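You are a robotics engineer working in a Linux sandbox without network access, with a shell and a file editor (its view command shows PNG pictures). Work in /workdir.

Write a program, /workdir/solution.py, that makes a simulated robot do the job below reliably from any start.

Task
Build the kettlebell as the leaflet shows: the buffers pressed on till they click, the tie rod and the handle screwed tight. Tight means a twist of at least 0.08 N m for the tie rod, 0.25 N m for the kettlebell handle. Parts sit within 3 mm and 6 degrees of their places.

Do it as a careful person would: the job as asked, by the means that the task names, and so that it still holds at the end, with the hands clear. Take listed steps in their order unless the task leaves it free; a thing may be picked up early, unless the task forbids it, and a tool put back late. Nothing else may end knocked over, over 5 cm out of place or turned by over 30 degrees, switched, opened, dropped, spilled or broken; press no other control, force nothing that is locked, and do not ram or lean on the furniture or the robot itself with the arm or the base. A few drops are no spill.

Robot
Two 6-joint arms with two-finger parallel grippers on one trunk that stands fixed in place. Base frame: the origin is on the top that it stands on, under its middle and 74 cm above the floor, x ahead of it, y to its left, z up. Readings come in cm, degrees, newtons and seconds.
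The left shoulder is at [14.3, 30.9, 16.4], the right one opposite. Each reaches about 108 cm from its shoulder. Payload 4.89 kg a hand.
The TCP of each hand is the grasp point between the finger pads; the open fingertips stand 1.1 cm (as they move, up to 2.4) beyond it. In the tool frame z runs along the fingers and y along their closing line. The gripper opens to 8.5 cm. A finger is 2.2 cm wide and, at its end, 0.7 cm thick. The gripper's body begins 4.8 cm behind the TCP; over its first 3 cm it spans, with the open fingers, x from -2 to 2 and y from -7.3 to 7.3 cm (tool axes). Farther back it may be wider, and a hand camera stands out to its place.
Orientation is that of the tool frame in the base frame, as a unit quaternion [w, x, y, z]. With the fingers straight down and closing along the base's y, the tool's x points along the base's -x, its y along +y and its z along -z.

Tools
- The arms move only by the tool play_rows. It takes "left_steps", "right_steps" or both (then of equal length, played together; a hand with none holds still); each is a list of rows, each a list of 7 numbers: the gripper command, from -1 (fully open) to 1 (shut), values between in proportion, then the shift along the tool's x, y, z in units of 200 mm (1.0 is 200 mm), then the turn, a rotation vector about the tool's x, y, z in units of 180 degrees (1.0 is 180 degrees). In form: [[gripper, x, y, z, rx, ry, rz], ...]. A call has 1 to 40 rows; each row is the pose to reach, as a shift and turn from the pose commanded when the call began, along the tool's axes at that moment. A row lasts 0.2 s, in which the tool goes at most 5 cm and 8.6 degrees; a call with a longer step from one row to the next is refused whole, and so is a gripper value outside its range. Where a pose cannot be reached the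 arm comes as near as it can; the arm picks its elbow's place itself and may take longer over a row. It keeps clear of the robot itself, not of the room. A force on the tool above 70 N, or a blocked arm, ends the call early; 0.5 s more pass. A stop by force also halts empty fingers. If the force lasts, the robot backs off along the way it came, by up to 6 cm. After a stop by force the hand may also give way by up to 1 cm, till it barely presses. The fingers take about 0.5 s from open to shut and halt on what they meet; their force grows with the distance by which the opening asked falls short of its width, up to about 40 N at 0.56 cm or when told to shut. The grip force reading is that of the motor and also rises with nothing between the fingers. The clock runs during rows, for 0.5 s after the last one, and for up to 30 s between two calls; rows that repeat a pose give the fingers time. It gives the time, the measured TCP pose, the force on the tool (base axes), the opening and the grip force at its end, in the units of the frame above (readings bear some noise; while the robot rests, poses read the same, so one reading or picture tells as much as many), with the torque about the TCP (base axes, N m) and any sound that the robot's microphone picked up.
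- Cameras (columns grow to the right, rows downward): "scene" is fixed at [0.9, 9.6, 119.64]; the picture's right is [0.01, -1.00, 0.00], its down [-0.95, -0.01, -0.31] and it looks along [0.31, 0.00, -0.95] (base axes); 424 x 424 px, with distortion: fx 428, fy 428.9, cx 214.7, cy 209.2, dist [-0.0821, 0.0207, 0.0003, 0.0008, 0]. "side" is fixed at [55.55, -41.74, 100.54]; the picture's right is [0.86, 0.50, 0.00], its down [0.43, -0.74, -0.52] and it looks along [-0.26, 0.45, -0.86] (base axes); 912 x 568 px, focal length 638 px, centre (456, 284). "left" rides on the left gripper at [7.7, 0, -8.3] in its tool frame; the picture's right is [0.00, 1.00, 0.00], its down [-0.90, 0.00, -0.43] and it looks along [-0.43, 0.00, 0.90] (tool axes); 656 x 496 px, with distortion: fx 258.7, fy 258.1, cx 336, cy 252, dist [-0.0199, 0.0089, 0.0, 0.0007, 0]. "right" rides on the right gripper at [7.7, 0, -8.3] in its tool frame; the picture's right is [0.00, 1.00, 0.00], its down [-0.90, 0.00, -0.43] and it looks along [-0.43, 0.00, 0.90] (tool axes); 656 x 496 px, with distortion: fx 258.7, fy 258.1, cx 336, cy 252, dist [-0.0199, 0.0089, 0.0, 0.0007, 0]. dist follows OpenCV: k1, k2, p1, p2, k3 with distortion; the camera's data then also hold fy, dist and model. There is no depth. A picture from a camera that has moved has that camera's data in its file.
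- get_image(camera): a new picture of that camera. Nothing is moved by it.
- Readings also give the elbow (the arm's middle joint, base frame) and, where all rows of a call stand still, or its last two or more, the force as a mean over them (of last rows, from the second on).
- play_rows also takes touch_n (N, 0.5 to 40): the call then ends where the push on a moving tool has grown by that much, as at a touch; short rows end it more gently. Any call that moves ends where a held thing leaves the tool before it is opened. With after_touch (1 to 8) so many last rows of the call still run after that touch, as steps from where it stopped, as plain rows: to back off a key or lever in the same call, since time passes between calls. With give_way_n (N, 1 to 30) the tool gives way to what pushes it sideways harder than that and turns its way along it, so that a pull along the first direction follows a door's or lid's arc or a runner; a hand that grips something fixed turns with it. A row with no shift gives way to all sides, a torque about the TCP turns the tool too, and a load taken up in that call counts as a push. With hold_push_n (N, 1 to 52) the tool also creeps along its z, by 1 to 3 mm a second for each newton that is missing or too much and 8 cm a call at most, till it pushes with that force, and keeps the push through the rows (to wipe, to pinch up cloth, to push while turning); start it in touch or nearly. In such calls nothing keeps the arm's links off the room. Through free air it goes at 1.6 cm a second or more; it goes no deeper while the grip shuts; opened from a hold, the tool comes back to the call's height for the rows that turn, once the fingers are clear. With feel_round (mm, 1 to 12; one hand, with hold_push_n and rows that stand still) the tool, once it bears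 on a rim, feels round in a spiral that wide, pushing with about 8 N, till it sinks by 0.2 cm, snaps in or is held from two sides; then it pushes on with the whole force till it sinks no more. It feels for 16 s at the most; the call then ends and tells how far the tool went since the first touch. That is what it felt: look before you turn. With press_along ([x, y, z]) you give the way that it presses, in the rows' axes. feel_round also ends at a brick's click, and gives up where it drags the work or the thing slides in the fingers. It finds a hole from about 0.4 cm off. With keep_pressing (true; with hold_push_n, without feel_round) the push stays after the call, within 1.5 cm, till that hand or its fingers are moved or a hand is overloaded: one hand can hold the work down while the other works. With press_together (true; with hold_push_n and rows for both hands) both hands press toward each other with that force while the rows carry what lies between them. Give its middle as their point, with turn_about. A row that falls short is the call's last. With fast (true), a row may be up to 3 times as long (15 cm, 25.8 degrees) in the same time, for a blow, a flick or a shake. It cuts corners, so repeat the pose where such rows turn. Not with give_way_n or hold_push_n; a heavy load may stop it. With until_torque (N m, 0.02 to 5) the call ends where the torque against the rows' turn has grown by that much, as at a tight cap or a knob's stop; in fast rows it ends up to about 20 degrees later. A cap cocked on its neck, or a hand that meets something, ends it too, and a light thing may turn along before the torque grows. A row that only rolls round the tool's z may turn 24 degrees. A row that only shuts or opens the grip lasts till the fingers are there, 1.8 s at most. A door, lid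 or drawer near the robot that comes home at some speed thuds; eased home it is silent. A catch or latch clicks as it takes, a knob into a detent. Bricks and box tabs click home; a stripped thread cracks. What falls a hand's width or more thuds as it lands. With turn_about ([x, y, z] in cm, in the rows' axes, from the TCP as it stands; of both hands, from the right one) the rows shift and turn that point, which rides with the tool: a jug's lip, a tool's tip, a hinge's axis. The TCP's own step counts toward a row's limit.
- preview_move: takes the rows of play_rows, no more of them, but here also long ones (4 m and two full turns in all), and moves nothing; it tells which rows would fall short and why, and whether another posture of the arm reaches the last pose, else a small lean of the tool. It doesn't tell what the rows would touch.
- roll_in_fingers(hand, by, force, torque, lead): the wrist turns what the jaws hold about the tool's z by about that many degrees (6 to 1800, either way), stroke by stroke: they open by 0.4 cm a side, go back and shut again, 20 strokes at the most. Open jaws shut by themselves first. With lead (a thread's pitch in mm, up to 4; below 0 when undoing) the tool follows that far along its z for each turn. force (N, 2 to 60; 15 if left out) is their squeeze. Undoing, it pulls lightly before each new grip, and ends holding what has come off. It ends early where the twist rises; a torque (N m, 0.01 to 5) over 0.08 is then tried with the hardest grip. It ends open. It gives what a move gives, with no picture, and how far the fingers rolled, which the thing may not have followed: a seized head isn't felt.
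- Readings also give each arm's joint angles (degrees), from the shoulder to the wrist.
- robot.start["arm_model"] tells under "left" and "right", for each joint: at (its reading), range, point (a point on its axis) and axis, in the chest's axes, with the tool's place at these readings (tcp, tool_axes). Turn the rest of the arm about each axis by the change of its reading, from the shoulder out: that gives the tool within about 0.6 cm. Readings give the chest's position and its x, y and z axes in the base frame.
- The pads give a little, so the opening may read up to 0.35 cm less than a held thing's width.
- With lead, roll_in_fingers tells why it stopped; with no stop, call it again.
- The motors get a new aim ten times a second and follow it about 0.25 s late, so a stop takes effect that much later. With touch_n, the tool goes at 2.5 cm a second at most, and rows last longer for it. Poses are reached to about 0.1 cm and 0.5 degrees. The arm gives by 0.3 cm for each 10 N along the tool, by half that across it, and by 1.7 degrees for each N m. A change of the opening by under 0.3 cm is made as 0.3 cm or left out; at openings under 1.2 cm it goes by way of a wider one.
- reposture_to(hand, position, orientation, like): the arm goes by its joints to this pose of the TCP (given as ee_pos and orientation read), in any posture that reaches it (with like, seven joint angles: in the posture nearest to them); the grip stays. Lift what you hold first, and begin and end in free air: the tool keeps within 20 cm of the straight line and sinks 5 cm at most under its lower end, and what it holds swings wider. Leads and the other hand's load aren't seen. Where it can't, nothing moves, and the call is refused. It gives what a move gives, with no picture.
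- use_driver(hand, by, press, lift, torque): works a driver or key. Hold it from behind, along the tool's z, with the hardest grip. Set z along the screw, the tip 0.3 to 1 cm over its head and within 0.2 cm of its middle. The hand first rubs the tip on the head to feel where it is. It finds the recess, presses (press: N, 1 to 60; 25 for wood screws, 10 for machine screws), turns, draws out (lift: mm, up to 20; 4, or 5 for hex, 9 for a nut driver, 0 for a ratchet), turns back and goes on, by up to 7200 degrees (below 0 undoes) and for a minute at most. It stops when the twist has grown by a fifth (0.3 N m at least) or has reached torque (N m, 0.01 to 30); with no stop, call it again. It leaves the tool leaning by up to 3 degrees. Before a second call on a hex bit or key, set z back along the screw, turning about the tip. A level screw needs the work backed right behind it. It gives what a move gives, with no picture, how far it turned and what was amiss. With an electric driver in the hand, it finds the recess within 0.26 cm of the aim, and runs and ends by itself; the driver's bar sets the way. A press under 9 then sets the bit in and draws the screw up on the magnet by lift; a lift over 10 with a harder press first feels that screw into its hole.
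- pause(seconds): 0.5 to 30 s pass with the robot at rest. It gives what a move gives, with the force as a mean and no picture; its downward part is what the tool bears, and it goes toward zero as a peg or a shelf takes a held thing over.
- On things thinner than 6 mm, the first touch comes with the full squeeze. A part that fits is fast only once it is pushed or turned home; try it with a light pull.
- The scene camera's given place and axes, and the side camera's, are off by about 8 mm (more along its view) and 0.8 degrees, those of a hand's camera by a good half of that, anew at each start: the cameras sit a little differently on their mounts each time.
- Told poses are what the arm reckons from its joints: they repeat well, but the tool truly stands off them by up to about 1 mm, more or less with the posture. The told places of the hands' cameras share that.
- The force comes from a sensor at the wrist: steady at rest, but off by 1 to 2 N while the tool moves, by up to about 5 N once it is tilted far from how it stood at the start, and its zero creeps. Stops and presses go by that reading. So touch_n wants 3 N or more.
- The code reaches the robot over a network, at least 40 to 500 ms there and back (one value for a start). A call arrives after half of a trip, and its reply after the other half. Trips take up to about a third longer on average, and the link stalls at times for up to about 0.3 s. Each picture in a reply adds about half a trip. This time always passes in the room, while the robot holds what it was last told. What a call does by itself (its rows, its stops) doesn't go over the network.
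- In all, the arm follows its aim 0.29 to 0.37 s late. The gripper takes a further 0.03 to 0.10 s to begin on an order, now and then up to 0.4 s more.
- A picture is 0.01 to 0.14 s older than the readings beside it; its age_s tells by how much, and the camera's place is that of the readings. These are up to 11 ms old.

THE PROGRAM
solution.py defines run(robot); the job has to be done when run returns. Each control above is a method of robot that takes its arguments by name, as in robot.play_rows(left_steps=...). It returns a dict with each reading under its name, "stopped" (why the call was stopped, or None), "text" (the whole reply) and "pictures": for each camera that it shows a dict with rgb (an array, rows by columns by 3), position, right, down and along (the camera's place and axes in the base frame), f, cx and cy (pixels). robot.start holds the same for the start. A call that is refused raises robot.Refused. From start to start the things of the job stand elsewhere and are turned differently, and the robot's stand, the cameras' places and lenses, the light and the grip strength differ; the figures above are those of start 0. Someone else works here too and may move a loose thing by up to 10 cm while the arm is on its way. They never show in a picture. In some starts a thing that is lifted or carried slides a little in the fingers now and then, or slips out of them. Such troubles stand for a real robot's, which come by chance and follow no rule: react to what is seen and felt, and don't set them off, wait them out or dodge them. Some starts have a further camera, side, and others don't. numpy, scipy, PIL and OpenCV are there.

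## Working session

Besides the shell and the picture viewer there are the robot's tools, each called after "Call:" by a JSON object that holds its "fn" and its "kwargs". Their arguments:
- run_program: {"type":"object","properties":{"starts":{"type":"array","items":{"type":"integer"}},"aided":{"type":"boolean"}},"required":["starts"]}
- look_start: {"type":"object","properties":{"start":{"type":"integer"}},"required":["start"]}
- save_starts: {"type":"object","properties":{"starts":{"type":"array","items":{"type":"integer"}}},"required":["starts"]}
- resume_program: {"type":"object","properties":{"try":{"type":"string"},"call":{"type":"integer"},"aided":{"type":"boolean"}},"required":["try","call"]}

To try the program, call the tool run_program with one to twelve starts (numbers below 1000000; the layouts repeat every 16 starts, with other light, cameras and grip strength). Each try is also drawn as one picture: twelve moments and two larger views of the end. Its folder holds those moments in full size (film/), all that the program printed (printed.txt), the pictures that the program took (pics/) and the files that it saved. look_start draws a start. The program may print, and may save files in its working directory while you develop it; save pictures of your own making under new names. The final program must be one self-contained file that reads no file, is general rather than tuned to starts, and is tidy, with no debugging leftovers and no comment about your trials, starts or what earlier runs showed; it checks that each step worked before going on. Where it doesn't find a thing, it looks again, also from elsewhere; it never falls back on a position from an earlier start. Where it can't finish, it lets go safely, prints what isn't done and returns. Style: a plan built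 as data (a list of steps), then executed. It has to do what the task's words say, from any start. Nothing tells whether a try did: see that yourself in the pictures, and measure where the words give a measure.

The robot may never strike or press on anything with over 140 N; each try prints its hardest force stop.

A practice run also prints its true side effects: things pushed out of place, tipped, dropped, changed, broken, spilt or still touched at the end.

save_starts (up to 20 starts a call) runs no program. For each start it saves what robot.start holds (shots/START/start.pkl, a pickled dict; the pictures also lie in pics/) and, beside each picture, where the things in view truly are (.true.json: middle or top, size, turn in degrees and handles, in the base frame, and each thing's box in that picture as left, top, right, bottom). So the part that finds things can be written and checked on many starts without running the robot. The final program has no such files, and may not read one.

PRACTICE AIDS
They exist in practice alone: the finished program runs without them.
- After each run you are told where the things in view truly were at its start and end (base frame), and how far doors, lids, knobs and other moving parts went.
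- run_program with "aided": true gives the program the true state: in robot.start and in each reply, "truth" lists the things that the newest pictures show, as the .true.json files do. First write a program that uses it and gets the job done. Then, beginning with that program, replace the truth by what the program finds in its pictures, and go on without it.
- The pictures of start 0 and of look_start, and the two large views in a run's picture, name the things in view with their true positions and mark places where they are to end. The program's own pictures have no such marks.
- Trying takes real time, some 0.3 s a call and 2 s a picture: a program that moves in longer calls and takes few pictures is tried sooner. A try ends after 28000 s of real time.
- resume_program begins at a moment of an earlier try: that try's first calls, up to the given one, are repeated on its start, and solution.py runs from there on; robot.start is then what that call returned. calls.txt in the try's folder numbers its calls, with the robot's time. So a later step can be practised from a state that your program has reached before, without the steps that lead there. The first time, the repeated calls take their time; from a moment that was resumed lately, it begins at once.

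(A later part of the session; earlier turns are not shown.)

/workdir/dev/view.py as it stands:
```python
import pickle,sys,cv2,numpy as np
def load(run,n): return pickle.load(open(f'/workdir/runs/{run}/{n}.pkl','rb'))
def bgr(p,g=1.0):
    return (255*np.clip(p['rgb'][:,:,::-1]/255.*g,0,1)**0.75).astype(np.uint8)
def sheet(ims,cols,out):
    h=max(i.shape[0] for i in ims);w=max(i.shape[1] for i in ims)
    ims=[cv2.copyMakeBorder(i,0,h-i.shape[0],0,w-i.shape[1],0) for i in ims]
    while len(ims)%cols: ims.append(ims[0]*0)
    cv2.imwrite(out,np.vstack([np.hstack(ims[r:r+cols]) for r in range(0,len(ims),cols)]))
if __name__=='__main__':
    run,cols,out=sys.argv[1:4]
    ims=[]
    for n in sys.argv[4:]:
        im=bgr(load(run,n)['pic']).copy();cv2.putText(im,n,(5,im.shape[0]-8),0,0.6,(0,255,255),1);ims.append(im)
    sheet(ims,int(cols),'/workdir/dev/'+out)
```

```bash
cd /workdir && sed -n 664,775p runs/043_start79/log.txt | cut -c1-200; cat dev/fake.py
```

```text
===== press_buffer (3,) call 297
> bring buffer [-4.1  0.   9.3] [180, 360] f
  #298 t533 R 6r  [37.14 -5.61 13.68] y29.9 l0.3 w0.0 F[0.1 0.3 0.7] T[-0.05  0.02  0.  ]  
  > take right buffer<[37.1  -5.63  0.  ] yaw 0.0 lean 0.0> rank 0 False
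    #300 t534 R 2r  [37.14 -5.59 13.68] y29.9 l0.4 w4.52 F[0.  0.3 1. ] T[-0.05 -0.01  0.01]  
    > refind right buffer<[37.1  -5.63  0.  ] yaw 0.0 lean 0.0> rank 0
      #301 LOOK v67 right
      settle [-0.06  0.    0.  ] 0.81
      adjust x[0. 0. 0. 0. 0. 0.] sup 0.00 n[0 0]
      adjust x[-0.    0.01  0.    0.    0.    0.  ] sup 0.17 n[16  4]
      =  buffer<[37.04 -5.63  0.  ] yaw 0.0 lean 0.0> (0.0s)
    #302 t536 R 2r  [37.   -5.59 13.68] y29.9 l0.4 w4.52 F[0.4 0.2 0.9] T[-0.03  0.06  0.01]  
    #303 t541 R 7r {'touch_n': 5} [37.   -5.59  2.65] y29.9 l0.4 w4.52 F[0.1 0.2 1. ] T[-0.02  0.    0.02]  
    > inspect right buffer<[37.04 -5.63  0.  ] yaw 0.0 lean 0.0> rank 0
      #304 LOOK v68 right
      settle [0.11 0.02 0.  ] 0.14
      adjust x[0. 0. 0. 0. 0. 0.] sup 0.00 n[0 0]
      adjust x[0.01 0.01 0.   0.   0.   0.  ] sup 0.12 n[16  3]
    #305 t542 R 2r  [37.   -5.59  2.64] y29.9 l0.4 w0.0 F[ 0.2 -0.2  1. ] T[0.03 0.02 0.02]  
    #306 t544 R 2r  [37.   -5.59  2.64] y29.9 l0.4 w4.52 F[0.2 0.2 1. ] T[-0.02  0.01  0.02]  
    #307 t546 R 6r  [37.02 -5.59 13.69] y29.9 l0.4 w4.52 F[-0.2  0.1  0.7] T[-0.01 -0.03 -0.01]  
    ! Setback the fingers missed the buffer
  ! Setback the fingers missed the buffer
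> recover the fingers missed the buffer
  > look_round [37.04 -5.63  0.59]
    > looks_at [37.04 -5.63  0.59]
      #308 t549 R 12r  [ 13.63 -15.38  33.8 ] y41.6 l0.0 w4.52 F[0.1 0.  0.6] T[0.02 0.   0.  ]  
      #309 t552 L 10r  [37.42 -7.61 28.02] y-80.0 l0.2 w4.03 F[ 0.4  0.2 -0.7] T[-0.02  0.05  0.02]  
      #310 LOOK v69 left
      #311 t554 L 7r  [38.59 -6.96 28.  ] y-39.9 l0.2 w4.03 F[ 0.2 -0.3 -1. ] T[ 0.02  0.02 -0.01]  
      #312 LOOK v70 left
      #313 t557 L 9r  [53.05 15.52 41.33] y-11.9 l0.0 w4.03 F[ 0.7  0.1 -0.9] T[-0.04  0.08 -0.01]  
      #314 t559 R 8r  [37.41 -3.65 28.  ] y79.9 l0.3 w4.52 F[-0.7 -0.3  0.4] T[ 0.03 -0.13  0.01]  
      #315 LOOK v71 right
      = [v69, v70, v71]  (0.3s)
    > scan [v69, v70, v71] [ 23.04 -19.63] [51.04  8.37]
      search tie rod [31.  7.]0.29 [39.8  6.8]0.36 [37.5  5.4]0.38 [33.6  7.9]0.38
      search buffer [ 36.8 -12.4]0.92 [25.7 -1.3]0.93 [25.3 -1.2]0.50 [ 36.6 -11.6]0.50
      adjust x[0. 0. 0. 0. 0. 0.] sup 0.00 n[0 0]
      adjust x[-0.02  0.02  0.    0.    0.    0.  ] sup 0.14 n[49  8]
      adjust x[0. 0. 0. 0. 0. 0.] sup 0.00 n[0 0]
      adjust x[-0. -0.  0.  0.  0.  0.] sup 0.04 n[38  2]
      =  missing [tie rod] (0.2s)
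    > scan [v69, v70, v71] [ 11.04 -31.63] [63.04 20.37]
      search tie rod [32.6 11.8]0.45 [31.  7.]0.29 [39.8  6.8]0.36 [37.5  5.4]0.38 [36.9 12.9]0.31 [37.4 18.7]0.55
      =  missing [] (0.2s)
> bring buffer [-4.1  0.   9.3] [180, 360] f
  #316 t562 R 6r  [25.77 -1.35 13.66] y90.2 l0.1 w4.52 F[-0.2  0.   0.2] T[ 0.01 -0.04  0.  ]  
  > take right buffer<[25.74 -1.31  0.  ] yaw 0.0 lean 0.0> rank 0 False
    #318 t563 R 2r  [25.78 -1.36 13.66] y90.2 l0.1 w4.52 F[-0.1  0.1  0.4] T[-0.01 -0.04  0.  ]  
    > refind right buffer<[25.74 -1.31  0.  ] yaw 0.0 lean 0.0> rank 0
      #319 LOOK v72 right
      settle [0.01 0.02 0.  ] 0.81
      adjust x[0. 0. 0. 0. 0. 0.] sup 0.00 n[0 0]
      adjust x[-0.02  0.01  0.    0.    0.    0.  ] sup 0.17 n[16  4]
      =  buffer<[25.76 -1.28  0.  ] yaw 0.0 lean 0.0> (0.1s)
    #320 t564 R 2r  [25.73 -1.29 13.65] y90.2 l0.1 w4.52 F[-0.1 -0.1  0.3] T[ 0.02 -0.04  0.  ]  
    #321 t568 R 7r {'touch_n': 5} [25.77 -1.27  7.19] y90.1 l0.2 w4.52 F[-1.  -0.1  2.5] T[ 0.   -0.04  0.  ] stopped in row 5 (right hand): the force on the tool changed by as muc 
    #322 t569 R 3r  [25.77 -1.31 13.63] y90.1 l0.1 w4.52 F[-0.2  0.1  0.3] T[-0.02 -0.05  0.  ]  
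    ! Setback the fingers met something at the buffer
  ! Setback the fingers met something at the buffer
> recover the fingers met something at the buffer
  > look_round [25.76 -1.28  0.59]
    > looks_at [25.76 -1.28  0.59]
      #323 t572 R 10r  [ 38.84 -19.37  39.94] y58.4 l0.4 w4.52 F[-0.5 -0.2  0.6] T[ 0.04 -0.08  0.  ]  
      #324 t575 L 10r  [26.06 -3.14 28.  ] y-80.0 l0.2 w4.03 F[ 0.8  0.1 -0.6] T[0.   0.12 0.01]  
      #325 LOOK v73 left
      #326 t577 L 7r  [27.23 -2.52 27.99] y-40.2 l0.2 w4.03 F[ 0.4 -0.2 -1. ] T[ 0.02  0.04 -0.01]  
      #327 LOOK v74 left
      #328 t580 L 8r  [38.84 19.33 40.07] y-6.7 l0.3 w4.03 F[ 0.5 -0.1 -1. ] T[ 0.01  0.08 -0.01]  
      #329 t582 R 10r  [24.73  0.45 27.98] y120.0 l0.3 w4.52 F[-0.4 -0.1  0.9] T[ 0.02 -0.07  0.01]  
      #330 LOOK v75 right
      = [v73, v74, v75]  (0.3s)
    > scan [v73, v74, v75] [ 11.76 -15.28] [39.76 12.72]
      search buffer [25.8 -1.2]0.93 [ 36.8 -12.3]0.93 [ 36.2 -11.7]0.55 [25.4 -0.7]0.36
      adjust x[0. 0. 0. 0. 0. 0.] sup 0.00 n[0 0]
      adjust x[0.01 0.01 0.   0.   0.   0.  ] sup 0.20 n[48 11]
      adjust x[0. 0. 0. 0. 0. 0.] sup 0.00 n[0 0]
      adjust x[-0.02 -0.02  0.    0.    0.    0.  ] sup 0.12 n[51  7]
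      =  missing [] (0.1s)
    > scan [v73, v74, v75] [ -0.24 -27.28] [51.76 24.72]
      =  missing [] (0.0s)
> bring buffer [-4.1  0.   9.3] [180, 360] f
  #331 t585 R 7r  [ 36.83 -12.29  13.63] y90.2 l0.2 w4.52 F[-0.3 -0.2  0.6] T[ 0.02 -0.06  0.02]  
  > take right buffer<[ 36.81 -12.33   0.  ] yaw 0.0 lean 0.0> rank 0 False
    #333 t586 R 2r  [ 36.83 -12.27  13.64] y90.2 l0.3 w4.52 F[-0.5 -0.1  1. ] T[ 0.02 -0.08  0.02]  
    > refind right buffer<[ 36.81 -12.33   0.  ] yaw 0.0 lean 0.0> rank 0
      #334 LOOK v76 right
      settle [-0.01 -0.09  0.  ] 0.81
      adjust x[0. 0. 0. 0. 0. 0.] sup 0.00 n[0 0]
      adjust x[ 0.   -0.01  0.    0.    0.    0.  ] sup 0.08 n[16  2]
      =  buffer<[ 36.79 -12.42   0.  ] yaw 0.0 lean 0.0> (0.1s)
    #335 t587 R 2r  [ 36.79 -12.42  13.64] y90.2 l0.3 w4.52 F[-0.4  0.1  0.7] T[-0.01 -0.07  0.02]  
    #336 t593 R 7r {'touch_n': 5} [ 36.81 -12.41   2.68] y90.2 l0.3 w4.52 F[0.4 0.  0.8] T[-0.01  0.04  0.02]  
    > inspect right buffer<[ 36.79 -12.42   0.  ] yaw 0.0 lean 0.0> rank 0
      #337 LOOK v77 right
      settle [-0.04 -0.    0.  ] 0.81
      adjust x[0. 0. 0. 0. 0. 0.] sup 0.00 n[0 0]
      adjust x[-0.    0.02  0.    0.    0.    0.  ] sup 0.00 n[16  0]
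    #338 t594 R 2r  [ 36.81 -12.41   2.69] y90.2 l0.3 w1.96 F[0.6 0.2 1.3] T[-0.01  0.06  0.02]  
    #339 t596 R 6r  [ 36.75 -12.43  13.66] y90.2 l0.2 w1.96 F[-0.5 -0.1  0.6] T[ 0.02 -0.09  0.  ]  
  ! NoWay the seat of the buffer is out of reach
> recover the seat of the buffer is out of reach
  > put_down right
    #340 t602 R 2r  [ 38.03 -10.03  13.64] y90.2 l0.3 w1.96 F[-0.2 -0.1  0.7] T[ 0.01 -0.05  0.01]  
    #342 t607 R 6r {'touch_n': 8} [38.02 -9.94  4.66] y90.2 l0.3 w1.96 F[-0.3 -0.4  0.4] T[ 0.05 -0.06  0.02]  
    #343 t610 R 9r {'touch_n': 4} [38.05 -9.95  2.69] y89.7 l0.2 w1.96 F[-0.3  0.2  1.7] T[-0.03 -0.05  0.01] stopped in row 9 (right hand): the force on the tool changed by as muc 
    #344 t611 R 2r  [38.05 -9.95  2.68] y89.7 l0.2 w4.16 F[-0.1  0.2  1.1] T[-0.03 -0.02  0.02]  
    #345 t613 R 6r  [38.02 -9.97 13.7 ] y89.7 l0.2 w4.19 F[ 0.  -0.6  0.3] T[0.07 0.   0.01]  
    =   (5.3s)
  =   (5.3s)
> bring buffer [-4.1  0.   9.3] [180, 360] f
"""Kinematic dry run of the whole plan on measured layouts, no vision."""
from t10 import *
import io,os
class Fake:
    class Refused(Exception): pass
    def __init__(s):
        s.P={'left':downward((39,40,35)),'right':downward((47,-20,32))};s.w={h:8.5 for h in HANDS};s.n=0;s.rows=0;s.start=s.read();s.job=None;s.want=2
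    def read(s,stopped=None,text=''):
        r={'stopped':stopped,'text':text}
        for h,P in s.P.items():
            q=joints_for(h,P)
            if q is None:
                old=JOINT_RANGE.copy();JOINT_RANGE[:]=[[-170,-95,2,-66,5,-175],[170,112,164,273,170,175]];q=joints_for(h,P);JOINT_RANGE[:]=old
                assert q is not None,('unreachable',h,P.p,P.yaw,P.lean)
            r.update({h+'_ee_pos':P.p,h+'_orientation':np.roll(Rotation.from_matrix(P.R).as_quat(),1),h+'_joint angles':np.insert(q,2,0),h+'_width':s.w[h],h+'_force':[0,0,0],h+'_torque':[0,0,0]})
        return r
    def play_rows(s,**k):
        h='left' if 'left_steps' in k else 'right';rows=np.array(k[h+'_steps']);s.n+=1;s.rows+=len(rows);P=s.P[h];last=P
        assert len(rows)<=40
        for r in rows:
            Q=P@Pose(20*r[1:4],turn(180*r[4:]));d,a=last.gap(Q);assert d<5 and a<8.6,(d,a);last=Q;s.P[h]=Q;s.read()
        if rows[0,0]<1: s.w[h]=(1-rows[0,0])/2*8.5
        elif h not in s.job.held: s.w[h]=s.want
        return s.read()
    def preview_move(s,**k): return {'text':''}
    def roll_in_fingers(s,**k): return {**s.read(text='rose to the torque'),'fingers rolled':2000}
class Dry(Job):
    def look(s,h): return s
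    def behind(s,b): return s
    def bare(s): return s
    def refind(s,h,t): pass
    def inspect(s,*a): pass
    def measure(s,*a,**k): pass
    def take(s,h,g,snug):
        s.robot.want=g.width
        if snug: s.notes.append('snug '+g.thing.kind.name)
        Job.take(s,h,g,snug)
    def on_assembly(s,v): pass
    def refind_base(s,v): pass
    def measure_grip(s,*a): s.robot.want=2.55
    def lower(s,h,seat,*a): s.arms.move(h,s.tool_for(h,seat))
    def push_on(s,b): s.robot.want=0;Job.push_on(s,b);s.arms.clicks=s.count(BUFFER)
    def twist_handle(s,h): s.robot.want=2.55;Job.twist_handle(s,h);s.screwed[HANDLE]=1000;return True
    def look_round(s,p): s.looks_at(p)
    def shove(s,T):
        t=time.time();w=Job.shove(s,T)
        if w:
            d=w.poses[5].p-w.poses[3].p;w.purpose.pose=w.purpose.pose.shifted(d-0.5*unit(d));s.notes.append(f'shove {length(d):.1f} {time.time()-t:.0f}s')
        return w
    def put_down(s,h,w=()):
        t=s.held[h];Job.put_down(s,h,w);s.notes.append(f'relay {t.kind.name} {180-t.pose.lean:.0f}->lean{s.loose[-1].pose.lean:.0f}'+(f' {h} {s.loose[-1].middle.round(0)} {bearing(s.loose[-1].pose.R[:,2]):.0f}' if os.environ.get('V') else ''))
    def watch(s,*a):
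        v=Job.watch(s,*a)
        if len(v)<2: s.notes.append('one watch')
        return v
import off
off.ATTEMPTS=2
off.fit=lambda v,o,p,*a:(p,1)
def dry(s,change=None,steps=None):
    j=job_for(s);R=Fake();job=Dry(R);R.job=job;job.notes=[]
    job.base,job.block,job.loose,job.mover.room,job.mover.floor=j.base,j.block,j.loose,j.mover.room,10
    fails=[0];tr=job.mover.travel
    def travel(*a,**k):
        try: tr(*a,**k)
        except NoWay: fails[0]+=1;raise
    job.mover.travel=travel
    if change: change(job)
    t=time.time();res='ok'
    for name,f,*a in steps or PLAN[1:]:
        try:
            out=io.StringIO()
            with contextlib.redirect_stdout(out): job.attempt(getattr(Dry,f.__name__),*a)
            job.notes+=[l[14:] for l in out.getvalue().splitlines()]
        except (Setback,Stuck,AssertionError) as e: res=f'FAIL {name}: {e!r} {getattr(e,"place","")}';break
    return job,f'{s} {res} calls {R.n} rows {R.rows} noway {fails[0]} {job.notes} {time.time()-t:.0f}s'
if __name__=='__main__':
    for s in map(int,sys.argv[1:] or range(16)): print(dry(s)[1],flush=True)
```

```bash
cd /workdir && cat src/p1.py
```

```text
"""Builds the kettlebell of the leaflet with two arms and their hand cameras.

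Lengths are in cm, angles in degrees, forces in N and torques in N m; places
are in the robot's base frame. A part's own frame has its origin in the middle
of its foot and its z along its axis. The job itself is PLAN, at the end.
"""
import contextlib
import copy
import itertools
import math
import re
from dataclasses import dataclass, replace

import cv2
import numpy as np
from scipy import ndimage
from scipy.spatial.distance import cdist
from scipy.spatial.transform import Rotation

HANDS = ("left", "right")
OTHER = {"left": "right", "right": "left"}
X, Y, Z = np.eye(3)


class Setback(Exception):
    """An attempt failed in a way that allows another one; a place tells where to look again."""

    def __init__(self, reason, place=None):
        super().__init__(reason)
        self.place = place


class NoWay(Setback):
    """A pose was not reached, for want of a free path."""


class Stuck(Exception):
    """The job cannot go on."""


# ---------------------------------------------------------------- geometry

def turn(vector):
    """The matrix of a rotation vector."""
    return Rotation.from_rotvec(np.radians(vector)).as_matrix()


def turn_vector(matrix):
    return np.degrees(Rotation.from_matrix(matrix).as_rotvec())


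def about(axis, angles):
    """The matrices of turns about axis 0, 1 or 2, for any array of angles."""
    a = np.radians(angles)
    i, j = (axis + 1) % 3, (axis + 2) % 3
    m = np.zeros(np.shape(a) + (3, 3))
    m[..., axis, axis] = 1
    m[..., i, i] = m[..., j, j] = np.cos(a)
    m[..., j, i], m[..., i, j] = np.sin(a), -np.sin(a)
    return m


def dot(a, b):
    return np.einsum("...i,...i", a, b)


def length(v):
    return np.sqrt(dot(v, v))


def unit(v):
    return v / (length(v)[..., None] + 1e-9)


def heading(angle):
    """Level unit vectors at these angles from the x axis."""
    return about(2, angle)[..., 0]


def bearing(v):
    return math.degrees(math.atan2(v[1], v[0]))


def wrap(angle, period=360):
    return (angle + period / 2) % period - period / 2


class Pose:
    """A place p and an orientation R; `@` chains poses or maps points."""

    def __init__(self, p=(0, 0, 0), R=np.eye(3)):
        self.p, self.R = np.array(p, float), R

    def __matmul__(self, other):
        if isinstance(other, Pose):
            return Pose(self @ other.p, self.R @ other.R)
        return np.asarray(other) @ self.R.T + self.p

    def inverse(self):
        return Pose(-self.p @ self.R, self.R.T)

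    def shifted(self, by):
        return Pose(self.p + by, self.R)

    def raised(self, by):
        return self.shifted(by * Z)

    def toward(self, other, share):
        spin = turn_vector(self.R.T @ other.R)
        return Pose(self.p + share * (other.p - self.p), self.R @ turn(share * spin))

    def gap(self, other):
        """The distance and the angle to another pose."""
        return length(self.p - other.p), length(turn_vector(self.R.T @ other.R))

    @property
    def yaw(self):
        return bearing(self.R[:, 0])

    @property
    def lean(self):
        """The angle of its z axis from straight up."""
        return math.degrees(math.acos(np.clip(self.R[2, 2], -1, 1)))


def upright(p, yaw=0):
    return Pose(p, about(2, yaw))


def downward(p, yaw=0, tilt=0):
    """A tool pose with the fingers down; a tilt swings them toward the camera's side."""
    return Pose(p, about(2, yaw) @ np.diag([-1., 1, -1]) @ about(1, tilt))


# ---------------------------------------------------------------- the arms

SHOULDER = np.array([6, -42, 16.4])  # of the right arm; the left one is its mirror image
UPPER_ARM, FOREARM, WRIST_SIDE, WRIST_AHEAD, WRIST_TO_TCP = 42.5, 39.2, 13.4, 10, 24.2
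TOOL_AT_ZERO = np.array([[-1., 0, 0], [0, 0, 1], [0, 1, 0]])
MIRROR = {"left": np.array([1., -1, 1]), "right": np.ones(3)}
JOINT_RANGE = np.array([[-165, -90, 10, -60, 15, -170], [165, 108, 157.5, 268, 165, 170]])
FULL_OPENING = 8.5


def joints_for(hand, pose):
    """The joint angles that reach a tool pose with the elbow up, or None."""
    m = MIRROR[hand]
    R = pose.R * np.outer(m, m)
    wrist = pose.p * m - WRIST_TO_TCP * R[:, 2] - SHOULDER
    reach = math.hypot(wrist[0], wrist[1])
    if reach < WRIST_SIDE + 2:
        return None
    q1 = bearing(wrist) - math.degrees(math.asin(WRIST_SIDE / reach))
    R = about(2, -q1) @ R
    q5 = math.degrees(math.acos(np.clip(R[1, 2], -1, 1)))
    pitch = math.atan2(-R[0, 2], -R[2, 2])
    out = math.sqrt(reach ** 2 - WRIST_SIDE ** 2) - WRIST_AHEAD * math.cos(pitch)
    up = wrist[2] + WRIST_AHEAD * math.sin(pitch)
    bend = (out ** 2 + up ** 2 - UPPER_ARM ** 2 - FOREARM ** 2) / (2 * UPPER_ARM * FOREARM)
    if abs(bend) > 1:
        return None
    q3 = math.acos(bend)
    q2 = math.atan2(out, up) - math.atan2(FOREARM * math.sin(q3), UPPER_ARM + FOREARM * bend)
    q4 = wrap(math.degrees(q2 + q3 - pitch) - 104) + 104
    roll = (about(1, math.degrees(pitch)) @ about(0, -q5)).T @ R @ TOOL_AT_ZERO.T
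    q6 = math.degrees(math.atan2(roll[0, 2], roll[0, 0]))
    q = np.array([q1, math.degrees(q2), math.degrees(q3), q4, q5, q6])
    return q if np.all((q > JOINT_RANGE[0]) & (q < JOINT_RANGE[1])) else None


def link_frames(hand, q):
    """Places (n, 5, 3) and axes (n, 5, 3, 3) of the four links and the tool, for n postures."""
    q = np.atleast_2d(q)
    A = about(2, q[:, 0])
    B = A @ about(1, q[:, 1])
    C = B @ about(1, q[:, 2])
    D = C @ about(1, -q[:, 3])
    E = D @ about(0, -q[:, 4]) @ about(1, q[:, 5]) @ TOOL_AT_ZERO
    shoulder = np.tile(SHOULDER, (len(q), 1))
    elbow = shoulder + UPPER_ARM * B[..., 2]
    wrist = elbow + FOREARM * C[..., 2] + WRIST_SIDE * A[..., 1]
    tcp = wrist + WRIST_AHEAD * D[..., 0] + WRIST_TO_TCP * E[..., 2]
    m = MIRROR[hand]
    return (np.stack([shoulder, shoulder, elbow, wrist, tcp], 1) * m,
            np.stack([A, B, C, D, E * m], 1) * m[:, None])


def tool_poses(hand, q):
    places, axes = link_frames(hand, q)
    return [Pose(p, R) for p, R in zip(places[:, 4], axes[:, 4])]


def fingertip(opening):
    """How far the fingertips stand beyond the TCP."""
    return math.sqrt(5.715 ** 2 - (opening / 2 - 0.49) ** 2) - 3.29


# ---------------------------------------------------------------- collision model

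def beads(*rods):
    """Balls (x, y, z, radius) strung along each rod (one end, other end, radius)."""
    balls = []
    for a, b, r in rods:
        count = math.ceil(length(np.subtract(a, b)) / r) + 1
        balls += [[*p, r] for p in np.linspace(a, b, count)]
    return np.array(balls)


LINKS = (
    beads(((0, 0, -16), (0, 0, -13), 7.7), ((0, 0, -9), (0, 0, 2.5), 6.5)),
    beads(((0, 7, 0), (0, 16, 0), 6.5), ((0, 13.8, 6), (0, 13.8, 37), 5.2),
          ((0, 1, 42.5), (0, 16, 42.5), 6.5)),
    beads(((0, 0.7, 6), (0, 0.7, 35), 4.3), ((0, -1.5, 39.2), (0, 9, 39.2), 4.6)),
    beads(((-2, 0, 0), (6, 0, 0), 4.6)),
)
COLUMN, _, FOREARM_END, WRIST = np.cumsum([len(link) for link in LINKS])
NO_BALLS = np.zeros((0, 4))
BENCH_SIZE = np.array([80, 118.5])
PALM = beads(((0, 0, -26.5), (0, 0, -9.5), 4.5),
             ((8, -1.2, -9.8), (8, 1.2, -9.8), 2.4), ((5, 0, -12), (5, 0, -12), 2.6),
             ((-5.5, -1.5, -10), (-5.5, 1.5, -10), 3))
MAST = beads(((0, 0, 0), (0, 0, 3), 5.3), ((-12, -1.2, 8.5), (5.5, -1.2, 8.5), 2.7),
             ((-12, 1.2, 8.5), (5.5, 1.2, 8.5), 2.7), ((0, 0, 11), (-15, 0, 70), 3.2),
             ((-15, 0, 72), (-6, 0, 92), 6), ((0, -5, 100), (0, 5, 100), 13))


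def finger_balls(opening):
    """The balls of both fingers in the tool frame, down to the pads' lowest edges."""
    tip, y = fingertip(opening), opening / 2
    rods = [((x, y + 0.3, tip - 0.5), (x, y + 0.3, tip - 1.5), 0.55) for x in (-0.7, 0, 0.7)]
    rods += [((x, y + 0.5, tip - 2.3), (x, y + 0.7, tip - 3.2), 0.85) for x in (-0.5, 0.5)]
    rods += [((0, y + 1.2, tip - 4.9), (0, 4.5 + 0.125 * opening, -6.6), 1.9)]
    one = beads(*rods)
    return np.vstack([one, one * [1, -1, 1, 1]])


def arm_balls(hand, q, on_tool):
    """The balls (n, m, 4) of an arm's links and of what rides on its tool, for n postures."""
    places, axes = link_frames(hand, q)
    groups = []
    for k, balls in enumerate((*LINKS, on_tool)):
        centres = places[:, None, k] + balls[:, :3] @ axes[:, k].transpose(0, 2, 1)
        groups.append(np.dstack([centres, np.broadcast_to(balls[:, 3], centres.shape[:2])]))
    return np.concatenate(groups, axis=1).astype(np.float32)


def ball_gaps(a, b):
    """For each set of balls in a (n, m, 4), its least gap to the balls b (k, 4)."""
    flat = a.reshape(-1, 4)
    gaps = (cdist(flat[:, :3], b[:, :3]) - b[:, 3]).min(axis=1, initial=99) - flat[:, 3]
    return gaps.reshape(a.shape[:2]).min(axis=1)


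@dataclass
class Room:
    """The bench, given by the corner of its two walls, which may lie farther left by the doubt."""
    corner: tuple = (65, 54)
    doubt: float = 18

    def gaps(self, balls):
        """For each set of balls, its gaps to the leaflet, both walls and the bench on the right."""
        x, y, z, r = np.moveaxis(balls - [*self.corner, 0, 0], -1, 0)
        leaflet = np.max([0.86 * (-20.6 - x) + 0.51 * z, z - 26.5, -81 - y, y + 39 - self.doubt], axis=0)
        clutter = np.max([x + 56, y + 125 - self.doubt, z - 32], axis=0)
        return (np.array([leaflet, -x, -y, clutter]) - r).min(axis=-1).T

    def on_bench(self, point):
        """Whether a point lies over the bench, and not right at one of its open edges."""
        return np.all(point[:2] - self.corner > 2.5 - BENCH_SIZE)
```

```bash
cd /workdir && python3 dev/view.py runs/043_start79 3 out.png v69 v70 v71 v73 v74 v75; sed -n 1,472p src/p2.py
```

```text
# ---------------------------------------------------------------- the parts
# An outline maps places of an eye (..., 1, 3) to points on a part's contours,
# their tangents, and whether they face the eye; all in the part's own frame.

SEAT_RING = 4.1
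SEATS = SEAT_RING * heading(np.arange(0, 360, 60))


def edge(points, tangents, face, wall, graze=0.07):
    """A sharp edge between a face and a wall; left out where the wall shows as a mere sliver."""
    def outline(eye):
        ray = unit(eye - points)
        to_face, to_wall = dot(ray, face), dot(ray, wall)
        return points + 0 * ray, tangents + 0 * ray, (to_face * to_wall < 0) | (to_wall > graze)
    return outline


def rim(radius, z, face=1, wall=1, count=None, graze=0.07):
    """The edge of a face that looks up (1) or down (-1), at an outer (1) or inner (-1) wall."""
    out = heading(np.linspace(0, 360, count or round(14 + 7 * radius), endpoint=False))
    return edge(radius * out + z * Z, np.cross(Z, out), face * Z, wall * out, graze)


def hexagon(radius, z, face=1, wall=1):
    """The same for the rounded hexagon that runs at this distance round the six seats."""
    angles, shares = [-15, 0, 15] + [30] * 7, np.r_[0, 0, 0, np.linspace(0, 1, 7)][:, None]
    out = np.vstack([heading(np.add(angles, 60 * k)) for k in range(6)])
    spine = np.vstack([SEATS[k - 1] + shares * (SEATS[k] - SEATS[k - 1]) for k in (1, 2, 3, 4, 5, 0)])
    return edge(spine + radius * out + z * Z, np.cross(Z, out), face * Z, wall * out)


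def streak(a, b, count):
    """A straight line that shows from all sides."""
    return edge(np.linspace(a, b, count), unit(np.subtract(b, a)), Z, -Z)


def bar(points, radius):
    """Both silhouettes of a round bar along these points."""
    tangents = np.tile(unit(np.gradient(points, axis=0)), (2, 1))
    sides = np.repeat([[1], [-1]], len(points), axis=0)
    points = np.tile(points, (2, 1))

    def outline(eye):
        ray = eye - points
        ray = ray - tangents * dot(ray, tangents)[..., None]
        sine = (radius / length(ray)[..., None]).clip(max=1)
        out = sine * unit(ray) + sides * np.sqrt(1 - sine ** 2) * np.cross(tangents, unit(ray))
        return points + radius * out, tangents + 0 * ray, sine[..., 0] < 0.8
    return outline


def barrel(radius, low, high, count):
    return bar(np.linspace(low * Z, high * Z, count), radius)


def dome(radius, centre, low, high):
    """The silhouette of a ball, between two heights."""
    cosines, sines, _ = heading(np.arange(0, 360, 4)).T[..., None]

    def outline(eye):
        ray = eye - centre * Z
        sine = (radius / length(ray)[..., None]).clip(max=1)
        u = unit(np.cross(ray, X))
        v = np.cross(unit(ray), u)
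        out = sine * unit(ray) + np.sqrt(1 - sine ** 2) * (cosines * u + sines * v)
        points = centre * Z + radius * out
        return points, cosines * v - sines * u, (points[..., 2] > low) & (points[..., 2] < high)
    return outline


def screened(z, clear, inner):
    """What shows of an outline past the plane at height z. The test `clear` is given the eye's
    height over that plane and the radius at which each line of sight crosses it."""
    def outline(eye):
        points, tangents, seen = inner(eye)
        crossing = points + (eye - points) * (z - points[..., 2:]) / (eye[..., 2:] - points[..., 2:])
        return points, tangents, seen & clear(eye[..., 2] - z, length(crossing[..., :2]))
    return outline


def moved(inner, by):
    def outline(eye):
        points, tangents, seen = inner(eye - by)
        return points + by, tangents, seen
    return outline


def joined(*outlines):
    def outline(eye):
        points, tangents, seen = zip(*(part(eye) for part in outlines))
        return np.concatenate(points, -2), np.concatenate(tangents, -2), np.concatenate(seen, -1)
    return outline


def handle_loop(count):
    """The middle line of the handle's bar, a trapezium with round corners, from boss to boss."""
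    slant = 12.44
    corners = (((3.53, 0, 3.74), 2.06, -90, -slant), ((3.21, 0, 6.74), 3.01, -slant, 90))
    half = np.vstack([(2.6, 0, 1.68), *(centre + radius * heading(np.linspace(a, b, 12))[:, [0, 2, 1]]
                                        for centre, radius, a, b in corners)])
    line = np.vstack([half, half[::-1] * [-1, 1, 1]])
    run = np.r_[0, np.cumsum(length(np.diff(line, axis=0)))]
    return np.transpose([np.interp(np.linspace(0, run[-1], count), run, c) for c in line.T])


def red(r, g, b, white):
    return r > 1.6 * np.maximum(g, b) + 5


def yellow(r, g, b, white):
    return (g > 1.3 * b + 3) & (r > 0.95 * g) & (r < 1.5 * g)


def blue(r, g, b, white):
    return (b > 1.7 * r + 5) & (b > 1.3 * g)


def dark(r, g, b, white):
    return np.maximum(r, b) < 0.55 * white


def any_colour(r, g, b, white):
    return g >= 0


def grey(r, g, b, white):
    return (np.abs(r - b) < 0.25 * g) & (g > 0.25 * white)


@dataclass(eq=False)
class Kind:
    name: str
    outline: object
    tint: object          # tells the pixels that have its colour
    core: np.ndarray      # points inside it
    body: np.ndarray      # balls that cover it
    radius: float         # it stays within this of its z axis
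    rests: tuple          # how it can rest, best first, each with the turn that brings it round
    telltale: object = None   # the outline that tells its two ends apart
    sheen: object = None      # lines across which its brightness changes, which show best when it lies

    @property
    def middle(self):
        return self.core.mean(axis=0)

    @property
    def flip(self):
        """The move that swaps its ends."""
        return Pose(2 * self.middle, about(0, 180))

    def shines(self, pose):
        return self.sheen is not None and 45 < pose.lean < 135


@dataclass(eq=False)
class Thing:
    """A part; its pose is in the frame of the robot, the tool that holds it or the base it is in."""
    kind: Kind
    pose: Pose
    proof: float = 0   # how much speaks for its ends being this way round

    @property
    def middle(self):
        return self.pose @ self.kind.middle

    @property
    def balls(self):
        return placed(self.kind.body, self.pose)


def placed(balls, pose):
    return np.c_[pose @ balls[:, :3], balls[:, 3]]


def lying(pitch, z):
    return Pose(z * Z, about(0, pitch))


def girdle(radius, z, size, count):
    return np.c_[radius * heading(np.arange(count) * 360 / count) + z * Z, np.full(count, size)]


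HOLE = rim(1.77, 2.8, wall=-1, count=18)
TUBE_TOP = joined(rim(1.285, 5.6), rim(0.83, 5.6, wall=-1))
WEIGHT_TOP = joined(rim(1.68, 6.85), rim(0.57, 7.42, count=12))
BUFFER_TOP = rim(1.155, 1.14, count=30, graze=1)
BOWL = joined(rim(8.18, 6.6, graze=0.35), dome(8.18, 6.6, 1, 6.6), rim(7.66, 6.6, wall=-1))
SOCKET = screened(6.6, lambda over, radius: radius < 7.5,
                  joined(hexagon(2.17, 4.4, wall=-1), rim(0.5, 2.4, wall=-1)))
PIN = screened(6.85, lambda over, radius: (over > 0) | (radius > 1.8),
               joined(barrel(0.57, 7, 7.3, 3), rim(0.57, 7.42, count=16, graze=1)))
PIN_HOLE = screened(-2, lambda over, radius: over < 0, rim(0.62, 0, face=-1, wall=-1))
ROD_TIP = joined(barrel(0.475, 14.2, 15.7, 5), rim(0.35, 16.1, count=22))
BENCH = joined(streak((0, -118.5, 0), (-80, -118.5, 0), 30), streak((0, -118.5, 0), (0, 0, 0), 40),
               streak((0, 0, 0), (-80, 0, 0), 30), streak((-80, -118.5, 0), (-80, 0, 0), 30),
               streak((-20.6, -80.8, 0), (-20.6, -39, 0), 20))

BASE = Kind(
    "base",
    joined(BOWL, SOCKET),
    dark, girdle(5.5, 5, 0, 8)[:, :3], np.vstack([girdle(7.45, 5.85, 0.95, 40), girdle(5.6, 3.4, 2, 16)]),
    8.2, ((Pose(), 60),))
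CARRIER = Kind(
    "carrier",
    joined(hexagon(2.09, 2.8), hexagon(2.05, 0, face=-1), TUBE_TOP, *(moved(HOLE, seat) for seat in SEATS)),
    yellow, girdle(1.9, 2.5, 0, 6)[:, :3],
    np.vstack([girdle(4.6, 1.5, 1.9, 12), beads(((0, 0, 1.5), (0, 0, 4.5), 1.5))]), 6.2, ((Pose(), 60),))
WEIGHT = Kind(
    "weight",
    joined(WEIGHT_TOP, barrel(1.69, 0.6, 6.4, 9), rim(1.67, 0.03, face=-1)),
    grey, np.array([2 * Z, 4.88 * Z]), beads(((0, 0, 1.5), (0, 0, 5.8), 1.85)), 1.7,
    ((Pose(), 0), (lying(90, 1.69), 180)), PIN,
    joined(*(barrel(radius, 0.9, 6, 6) for radius in (0.3, 0.75, 1.2))))
BUFFER = Kind(
    "buffer",
    joined(BUFFER_TOP, rim(1.16, 0.05, face=-1, count=30, graze=1), barrel(1.19, 0.4, 0.8, 2)),
    red, np.array([0.59 * Z]), girdle(0.5, 0.6, 0.8, 5), 1.2,
    ((Pose(), 0), (lying(90, 1.19), 180)), PIN_HOLE)
ROD = Kind(
    "tie rod",
    joined(barrel(0.75, 2.5, 12.3, 22), rim(0.75, 1.27, face=-1, count=30), ROD_TIP),
    yellow, np.array([5.5 * Z, 8.4 * Z]), beads(((0, 0, 0.9), (0, 0, 15.4), 0.85)), 0.75,
    ((Pose(), 0), (lying(90, 0.75), 180)), ROD_TIP)
SHELL = Kind(
    "shell",
    joined(dome(8.14, 0.74, 1.0, 8.0), rim(2.167, 9.85), rim(0.54, 9.85, wall=-1)),
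    blue, girdle(4.5, 5, 0, 6)[:, :3],
    np.vstack([girdle(4.3, 3.2, 3.8, 8), [[0, 0, 5, 4], [0, 0, 8, 2.6]]]), 8.2, ((Pose(), 0),))
HANDLE = Kind(
    "handle",
    joined(bar(handle_loop(56), 1.277), barrel(2.03, 0.2, 0.4, 2), rim(2.03, 0, face=-1), rim(2.03, 2.96)),
    dark, handle_loop(12), np.vstack([np.c_[handle_loop(24), np.full(24, 1.4)], [0, 0, 1.5, 2.3]]), 8.1,
    ((lying(96.4, 2.4), 360), (Pose(), 180)))


# ---------------------------------------------------------------- seeing

def grain(image):
    """How sure an edge is near each pixel, as a vector at twice its normal's angle."""
    image = cv2.GaussianBlur(image, (0, 0), 0.7)
    gx, gy = (cv2.Sobel(image, -1, *order, scale=1 / 8) for order in ((1, 0), (0, 1)))
    xx, yy, xy = dot(gx, gx), dot(gy, gy), dot(gx, gy)
    return cv2.GaussianBlur(np.dstack([xx - yy, 2 * xy]) / (xx + yy + 4)[..., None], (0, 0), 1.3)


class View:
    """A picture of a hand camera, with the tools' poses and a coarse depth map of what hides things."""
    CELL = 4

    def __init__(self, picture, hand, tools, mounts):
        self.hand, self.tools, self.mounts = hand, tools, mounts
        self.image = cv2.GaussianBlur(picture["rgb"].astype(np.float32), (0, 0), 0.6)
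        self.grain = grain(self.image)
        self.focus = np.array([picture["f"], picture.get("fy", picture["f"])])
        self.centre = np.array([picture["cx"], picture["cy"]])
        self.lens = np.array(picture.get("dist", np.zeros(5)))
        self.size = np.array(self.image.shape[1::-1])
        self.white = np.percentile(self.image[::8, ::8, 1], 85)
        cells = np.mgrid[:self.size[1] // self.CELL + 1, :self.size[0] // self.CELL + 1][::-1]
        flat = ((np.dstack(cells) + 0.5) * self.CELL - self.centre) / self.focus
        self.rays = unit(np.dstack([flat, np.ones(flat.shape[:2])])).astype(np.float32)
        self.depth = np.full(flat.shape[:2], np.inf)

    def behind(self, balls):
        """The same view, with whatever lies behind these balls counted as hidden."""
        centres, radii = self.camera.inverse() @ balls[:, :3], balls[:, 3]
        ahead = centres[:, 2] > np.maximum(radii, 0.5 * length(centres) - radii)
        along = self.rays @ centres[ahead].T.astype(np.float32)
        hit = along > np.sqrt(dot(centres, centres)[ahead] - radii[ahead] ** 2)
        view = copy.copy(self)
        view.depth = np.minimum(self.depth, np.where(hit, along, np.inf).min(axis=-1, initial=np.inf))
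        return view

    def bare(self):
        """The same view, with nothing counted as hidden."""
        view = copy.copy(self)
        view.depth = np.full_like(self.depth, np.inf)
        return view

    @property
    def camera(self):
        return self.tools[self.hand] @ self.mounts[self.hand]

    def project(self, points):
        """Pixels of points in the camera's frame, and whether they are in plain view."""
        flat = (points[..., :2] / points[..., 2:].clip(1)).clip(-3, 3)
        x, y, square = flat[..., :1], flat[..., 1:], dot(flat, flat)[..., None]
        k1, k2, p1, p2, k3 = self.lens
        flat = flat * (1 + square * (k1 + square * (k2 + square * k3)) + 2 * p1 * y + 2 * p2 * x)
        pixels = (flat + square * [p2, p1]) * self.focus + self.centre
        inside = np.all((pixels > 4) & (pixels < self.size - 5), axis=-1) & (points[..., 2] > 1)
        return pixels, inside & (self.pick(self.depth, pixels / self.CELL - 0.5) > length(points))

    @staticmethod
    def pick(image, pixels):
        column, row = np.moveaxis(np.rint(pixels).astype(int), -1, 0)
        return image[row.clip(0, image.shape[0] - 1), column.clip(0, image.shape[1] - 1)]

    def trace(self, outline, pose, camera=None):
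        """Pixels, normals and visibility of an outline; the pose may have many places."""
        camera = camera or self.camera
        eye = ((camera.p - pose.p) @ pose.R)[..., None, :]
        points, tangents, seen = outline(eye)
        R = pose.R.T @ camera.R
        points, tangents = (points - eye) @ R, tangents @ R
        pixels, clear = self.project(points)
        along = tangents[..., :2] * points[..., 2:] - points[..., :2] * tangents[..., 2:]
        return pixels, unit(along)[..., ::-1] * [1, -1], seen & clear

    def tinted(self, tint):
        return tint(*np.moveaxis(self.image, -1, 0), self.white)

    def shows(self, tint, point):
        """Whether the picture has this colour at a point."""
        return tint(*self.pick(self.image, self.project(self.camera.inverse() @ point)[0]), self.white)

    def edges(self, pixels, normals, span):
        """Offsets along the normals to the best edges within a span, and whether there is one."""
        offsets = np.arange(-span - 1.5, span + 1.6, 0.25)
        line = pixels[:, None] + offsets[:, None] * normals[:, None]
        side = normals[:, None, ::-1] * [1, -1]
        profile = sum(cv2.remap(self.image, (line + k * side).astype(np.float32), None, cv2.INTER_LINEAR,
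                                borderMode=cv2.BORDER_REPLICATE) for k in (-1, 0, 1)) / 3
        slope = 4 * length(ndimage.gaussian_filter1d(profile, 2, axis=1, order=1))
        before, here, after = slope[:, 5:-7], slope[:, 6:-6], slope[:, 7:-5]
        merit = here * ((here > before) & (here >= after)) / (1 + (1.5 * offsets[6:-6] / span) ** 2)
        best = np.arange(len(pixels)), merit.argmax(axis=1)
        shift = (after - before)[best] / np.maximum((2 * here - before - after)[best], 1e-6) / 8
        return offsets[6:-6][best[1]] + shift.clip(-0.2, 0.2), (merit[best] > 0) & (here[best] > 2)


def nudged(pose, x):
    """A pose shifted by x[:3] and turned by x[3:], about its own origin."""
    return Pose(pose.p + x[:3], turn(x[3:6]) @ pose.R)


def adjust(views, trace, spread, spans):
    """Finds the numbers x, each 0 give or take its spread, for which trace(view, x) lies on
    the pictures' edges. Also gives, for each view, the points seen and those on an edge."""
    spread = np.array(spread, float)
    x, steps = np.zeros(len(spread)), np.diag(spread)[spread > 0]
    for span in spans:
        misses, slopes, counts = [np.zeros(0)], [steps[:0, spread > 0]], []
        for view in views:
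            pixels, normals, seen = trace(view, x)
            offsets, found = view.edges(pixels, normals, span)
            use = seen & found
            misses.append(offsets[use])
            slopes.append(np.transpose([1e3 * dot(trace(view, x + step / 1e3)[0] - pixels, normals)[use]
                                        for step in steps]))
            counts.append((seen.sum(), (use & (np.abs(offsets) < 0.8)).sum()))
        miss, slope = np.concatenate(misses), np.vstack(slopes)
        scaled, move = x[spread > 0] / spread[spread > 0], np.zeros(len(steps))
        for _ in range(10):
            weighted = slope.T / (0.3 + (span / 5) ** 2) / (1 + ((miss - slope @ move) * 5 / span) ** 2)
            move = np.linalg.solve(weighted @ slope + np.eye(len(steps)), weighted @ miss - scaled)
        x = x + move @ steps
    return x, np.reshape(counts, (-1, 2))


def support(counts):
    """The share of an outline's points that lie on edges; few points count for less."""
    seen, matched = counts.sum(axis=0)
    return matched / (seen + 8)


def fit(views, outline, pose, spread, spans=(5, 3, 2, 1.5)):
    """The pose near a guess that puts an outline on the pictures' edges, and its support."""
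    x, counts = adjust(views, lambda view, x: view.trace(outline, nudged(pose, x)), spread, spans)
    return nudged(pose, x), support(counts)


def ends_swapped(views, thing):
    """Adds up what pictures show of a part's telltale, and swaps its ends if that speaks against them."""
    def evidence(pose):
        _, counts = adjust(views, lambda view, x: view.trace(thing.kind.telltale, nudged(pose, x)),
                           (0.05, 0.05, 0, 0, 0, 0), (2, 1.5))
        return counts[:, 1].sum() - 0.6 * counts[:, 0].sum()

    if thing.kind.telltale is None or (thing.pose.lean < 10 and thing.kind is not BUFFER):
        return False
    swapped = thing.pose @ thing.kind.flip
    thing.proof += evidence(thing.pose) - evidence(swapped)
    if thing.proof >= -1:
        return False
    thing.pose, thing.proof = swapped, -thing.proof
    return True


def top_is_smooth(view, pose):
    """Whether a weight that seems upright shows no pin, in a picture from close above."""
    area = np.vstack([radius * heading(np.arange(0, 360, 20)) + 7.2 * Z for radius in (0.3, 0.55, 0.8)])
    pixels, _ = view.project(view.camera.inverse() @ (pose @ area))
    return length(view.pick(view.grain, pixels)).mean() < 0.2


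def likeness(views, outline, middle, places, R):
    """How well an outline, at each of many places, runs along edges."""
    total, count = np.zeros((2, len(places)))
    for view in views:
        shown = np.flatnonzero(view.project(view.camera.inverse() @ (places + R @ middle))[1])
        for some in np.array_split(shown, len(shown) // 2000 + 1):
            pixels, normals, seen = view.trace(outline, Pose(places[some], R))
            nx, ny = np.moveaxis(normals, -1, 0)
            cosine, sine = np.moveaxis(view.pick(view.grain, pixels), -1, 0)
            total[some] += dot(cosine * (nx * nx - ny * ny) + sine * 2 * nx * ny, seen)
            count[some] += seen.sum(axis=-1)
    return total / (count + 20)


def table_grid(low, high, cell):
    return np.dstack(np.meshgrid(*map(np.arange, low, high, (cell, cell)), 0, indexing="ij"))


def settle(views, kind, guess, spread, thorough):
    """The best pose near a guess, and how sure that is; if thorough, from many starts round it."""
    starts = [0 * Z, *(0.7 * heading(np.arange(0, 360, 60))), *(1.3 * heading(np.arange(30, 390, 30)))]
    best = guess, 0
    for start in starts if thorough else starts[:1]:
        pose, sure = fit(views, kind.outline, guess.shifted(start), spread)
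        if kind.shines(pose):
            sheen = likeness(views, kind.sheen, kind.middle, pose.p[None], pose.R)[0]
            sure *= np.clip(2.2 * sheen, 0.7 if len(views) == 1 else 0, 1)   # one picture may miss it
        if sure > best[1] + 0.04:
            best = pose, sure
        if sure > (0.65 if kind.shines(pose) else 0.45) or best[1] < 0.12:
            break
    return best


def guesses(views, kind, rest, period, low, high):
    """Rough poses in which a kind may rest between two corners, each after its score.
    Its colour narrows down the places and turns; among these its outline decides."""
    cell, margin = 0.5, 20
    grid = table_grid(np.subtract(low, margin * cell), np.add(high, margin * cell), cell)
    grid = grid + (rest @ kind.middle) * Z
    hits, looks = np.zeros((2, *grid.shape[:2]))
    for view in views:
        pixels, seen = view.project(view.camera.inverse() @ grid)
        hits += seen & view.pick(view.tinted(kind.tint), pixels)
        looks += seen
    hull = hits / (looks + 0.1)
    if kind.tint is dark:
        hull += 0.25 - ndimage.uniform_filter(hull, 61).clip(0.25)
    outline = joined(kind.outline, kind.sheen) if kind.shines(rest) else kind.outline
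    places = grid[margin:-margin, margin:-margin]
    best, turns = np.zeros((2, *places.shape[:2]))
    for yaw in np.arange(0, max(period, 1), 7.5 if kind.radius > 2 or kind is ROD else 15):
        R = about(2, yaw) @ rest.R
        cells = np.rint((kind.core - kind.middle) @ R[:2].T / cell).astype(int) + margin
        gate = np.mean([hull[i:i + len(best), j:j + best.shape[1]] for i, j in cells], axis=0) > 0.7
        score = np.zeros(best.shape)
        score[gate] = likeness(views, outline, kind.middle, places[gate] - R @ kind.middle, R)
        turns[score > best], best = yaw, np.maximum(best, score)
    for peak in map(tuple, np.argwhere((best > 0.08) & (best == ndimage.maximum_filter(best, 7)))):
        R = about(2, turns[peak]) @ rest.R
        yield best[peak], Pose(places[peak] - R @ kind.middle, R)


def leading(scored, count):
    return [pose for _, pose in sorted(scored, key=lambda each: -each[0])[:count]]


def search(views, kind, low, high, tries, rests=slice(None)):
    """Poses of a kind on the table, in some or all of its rests, each with how sure it is."""
    return [settle(views, kind, guess, (1, 1, 0, 0, 0, 8 * bool(period)), kind.shines(guess))
            for rest, period in kind.rests[rests]
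            for guess in leading(guesses(views, kind, rest, period, low, high), tries)]

Traceback (most recent call last):
  File "/workdir/dev/view.py", line 14, in <module>
    im=bgr(load(run,n)['pic']).copy();cv2.putText(im,n,(5,im.shape[0]-8),0,0.6,(0,255,255),1);ims.append(im)
           ~~~~^^^^^^^
  File "/workdir/dev/view.py", line 2, in load
    def load(run,n): return pickle.load(open(f'/workdir/runs/{run}/{n}.pkl','rb'))
                                        ~~~~^^^^^^^^^^^^^^^^^^^^^^^^^^^^^^^^^^^^^
FileNotFoundError: [Errno 2] No such file or directory: '/workdir/runs/runs/043_start79/v69.pkl'
```

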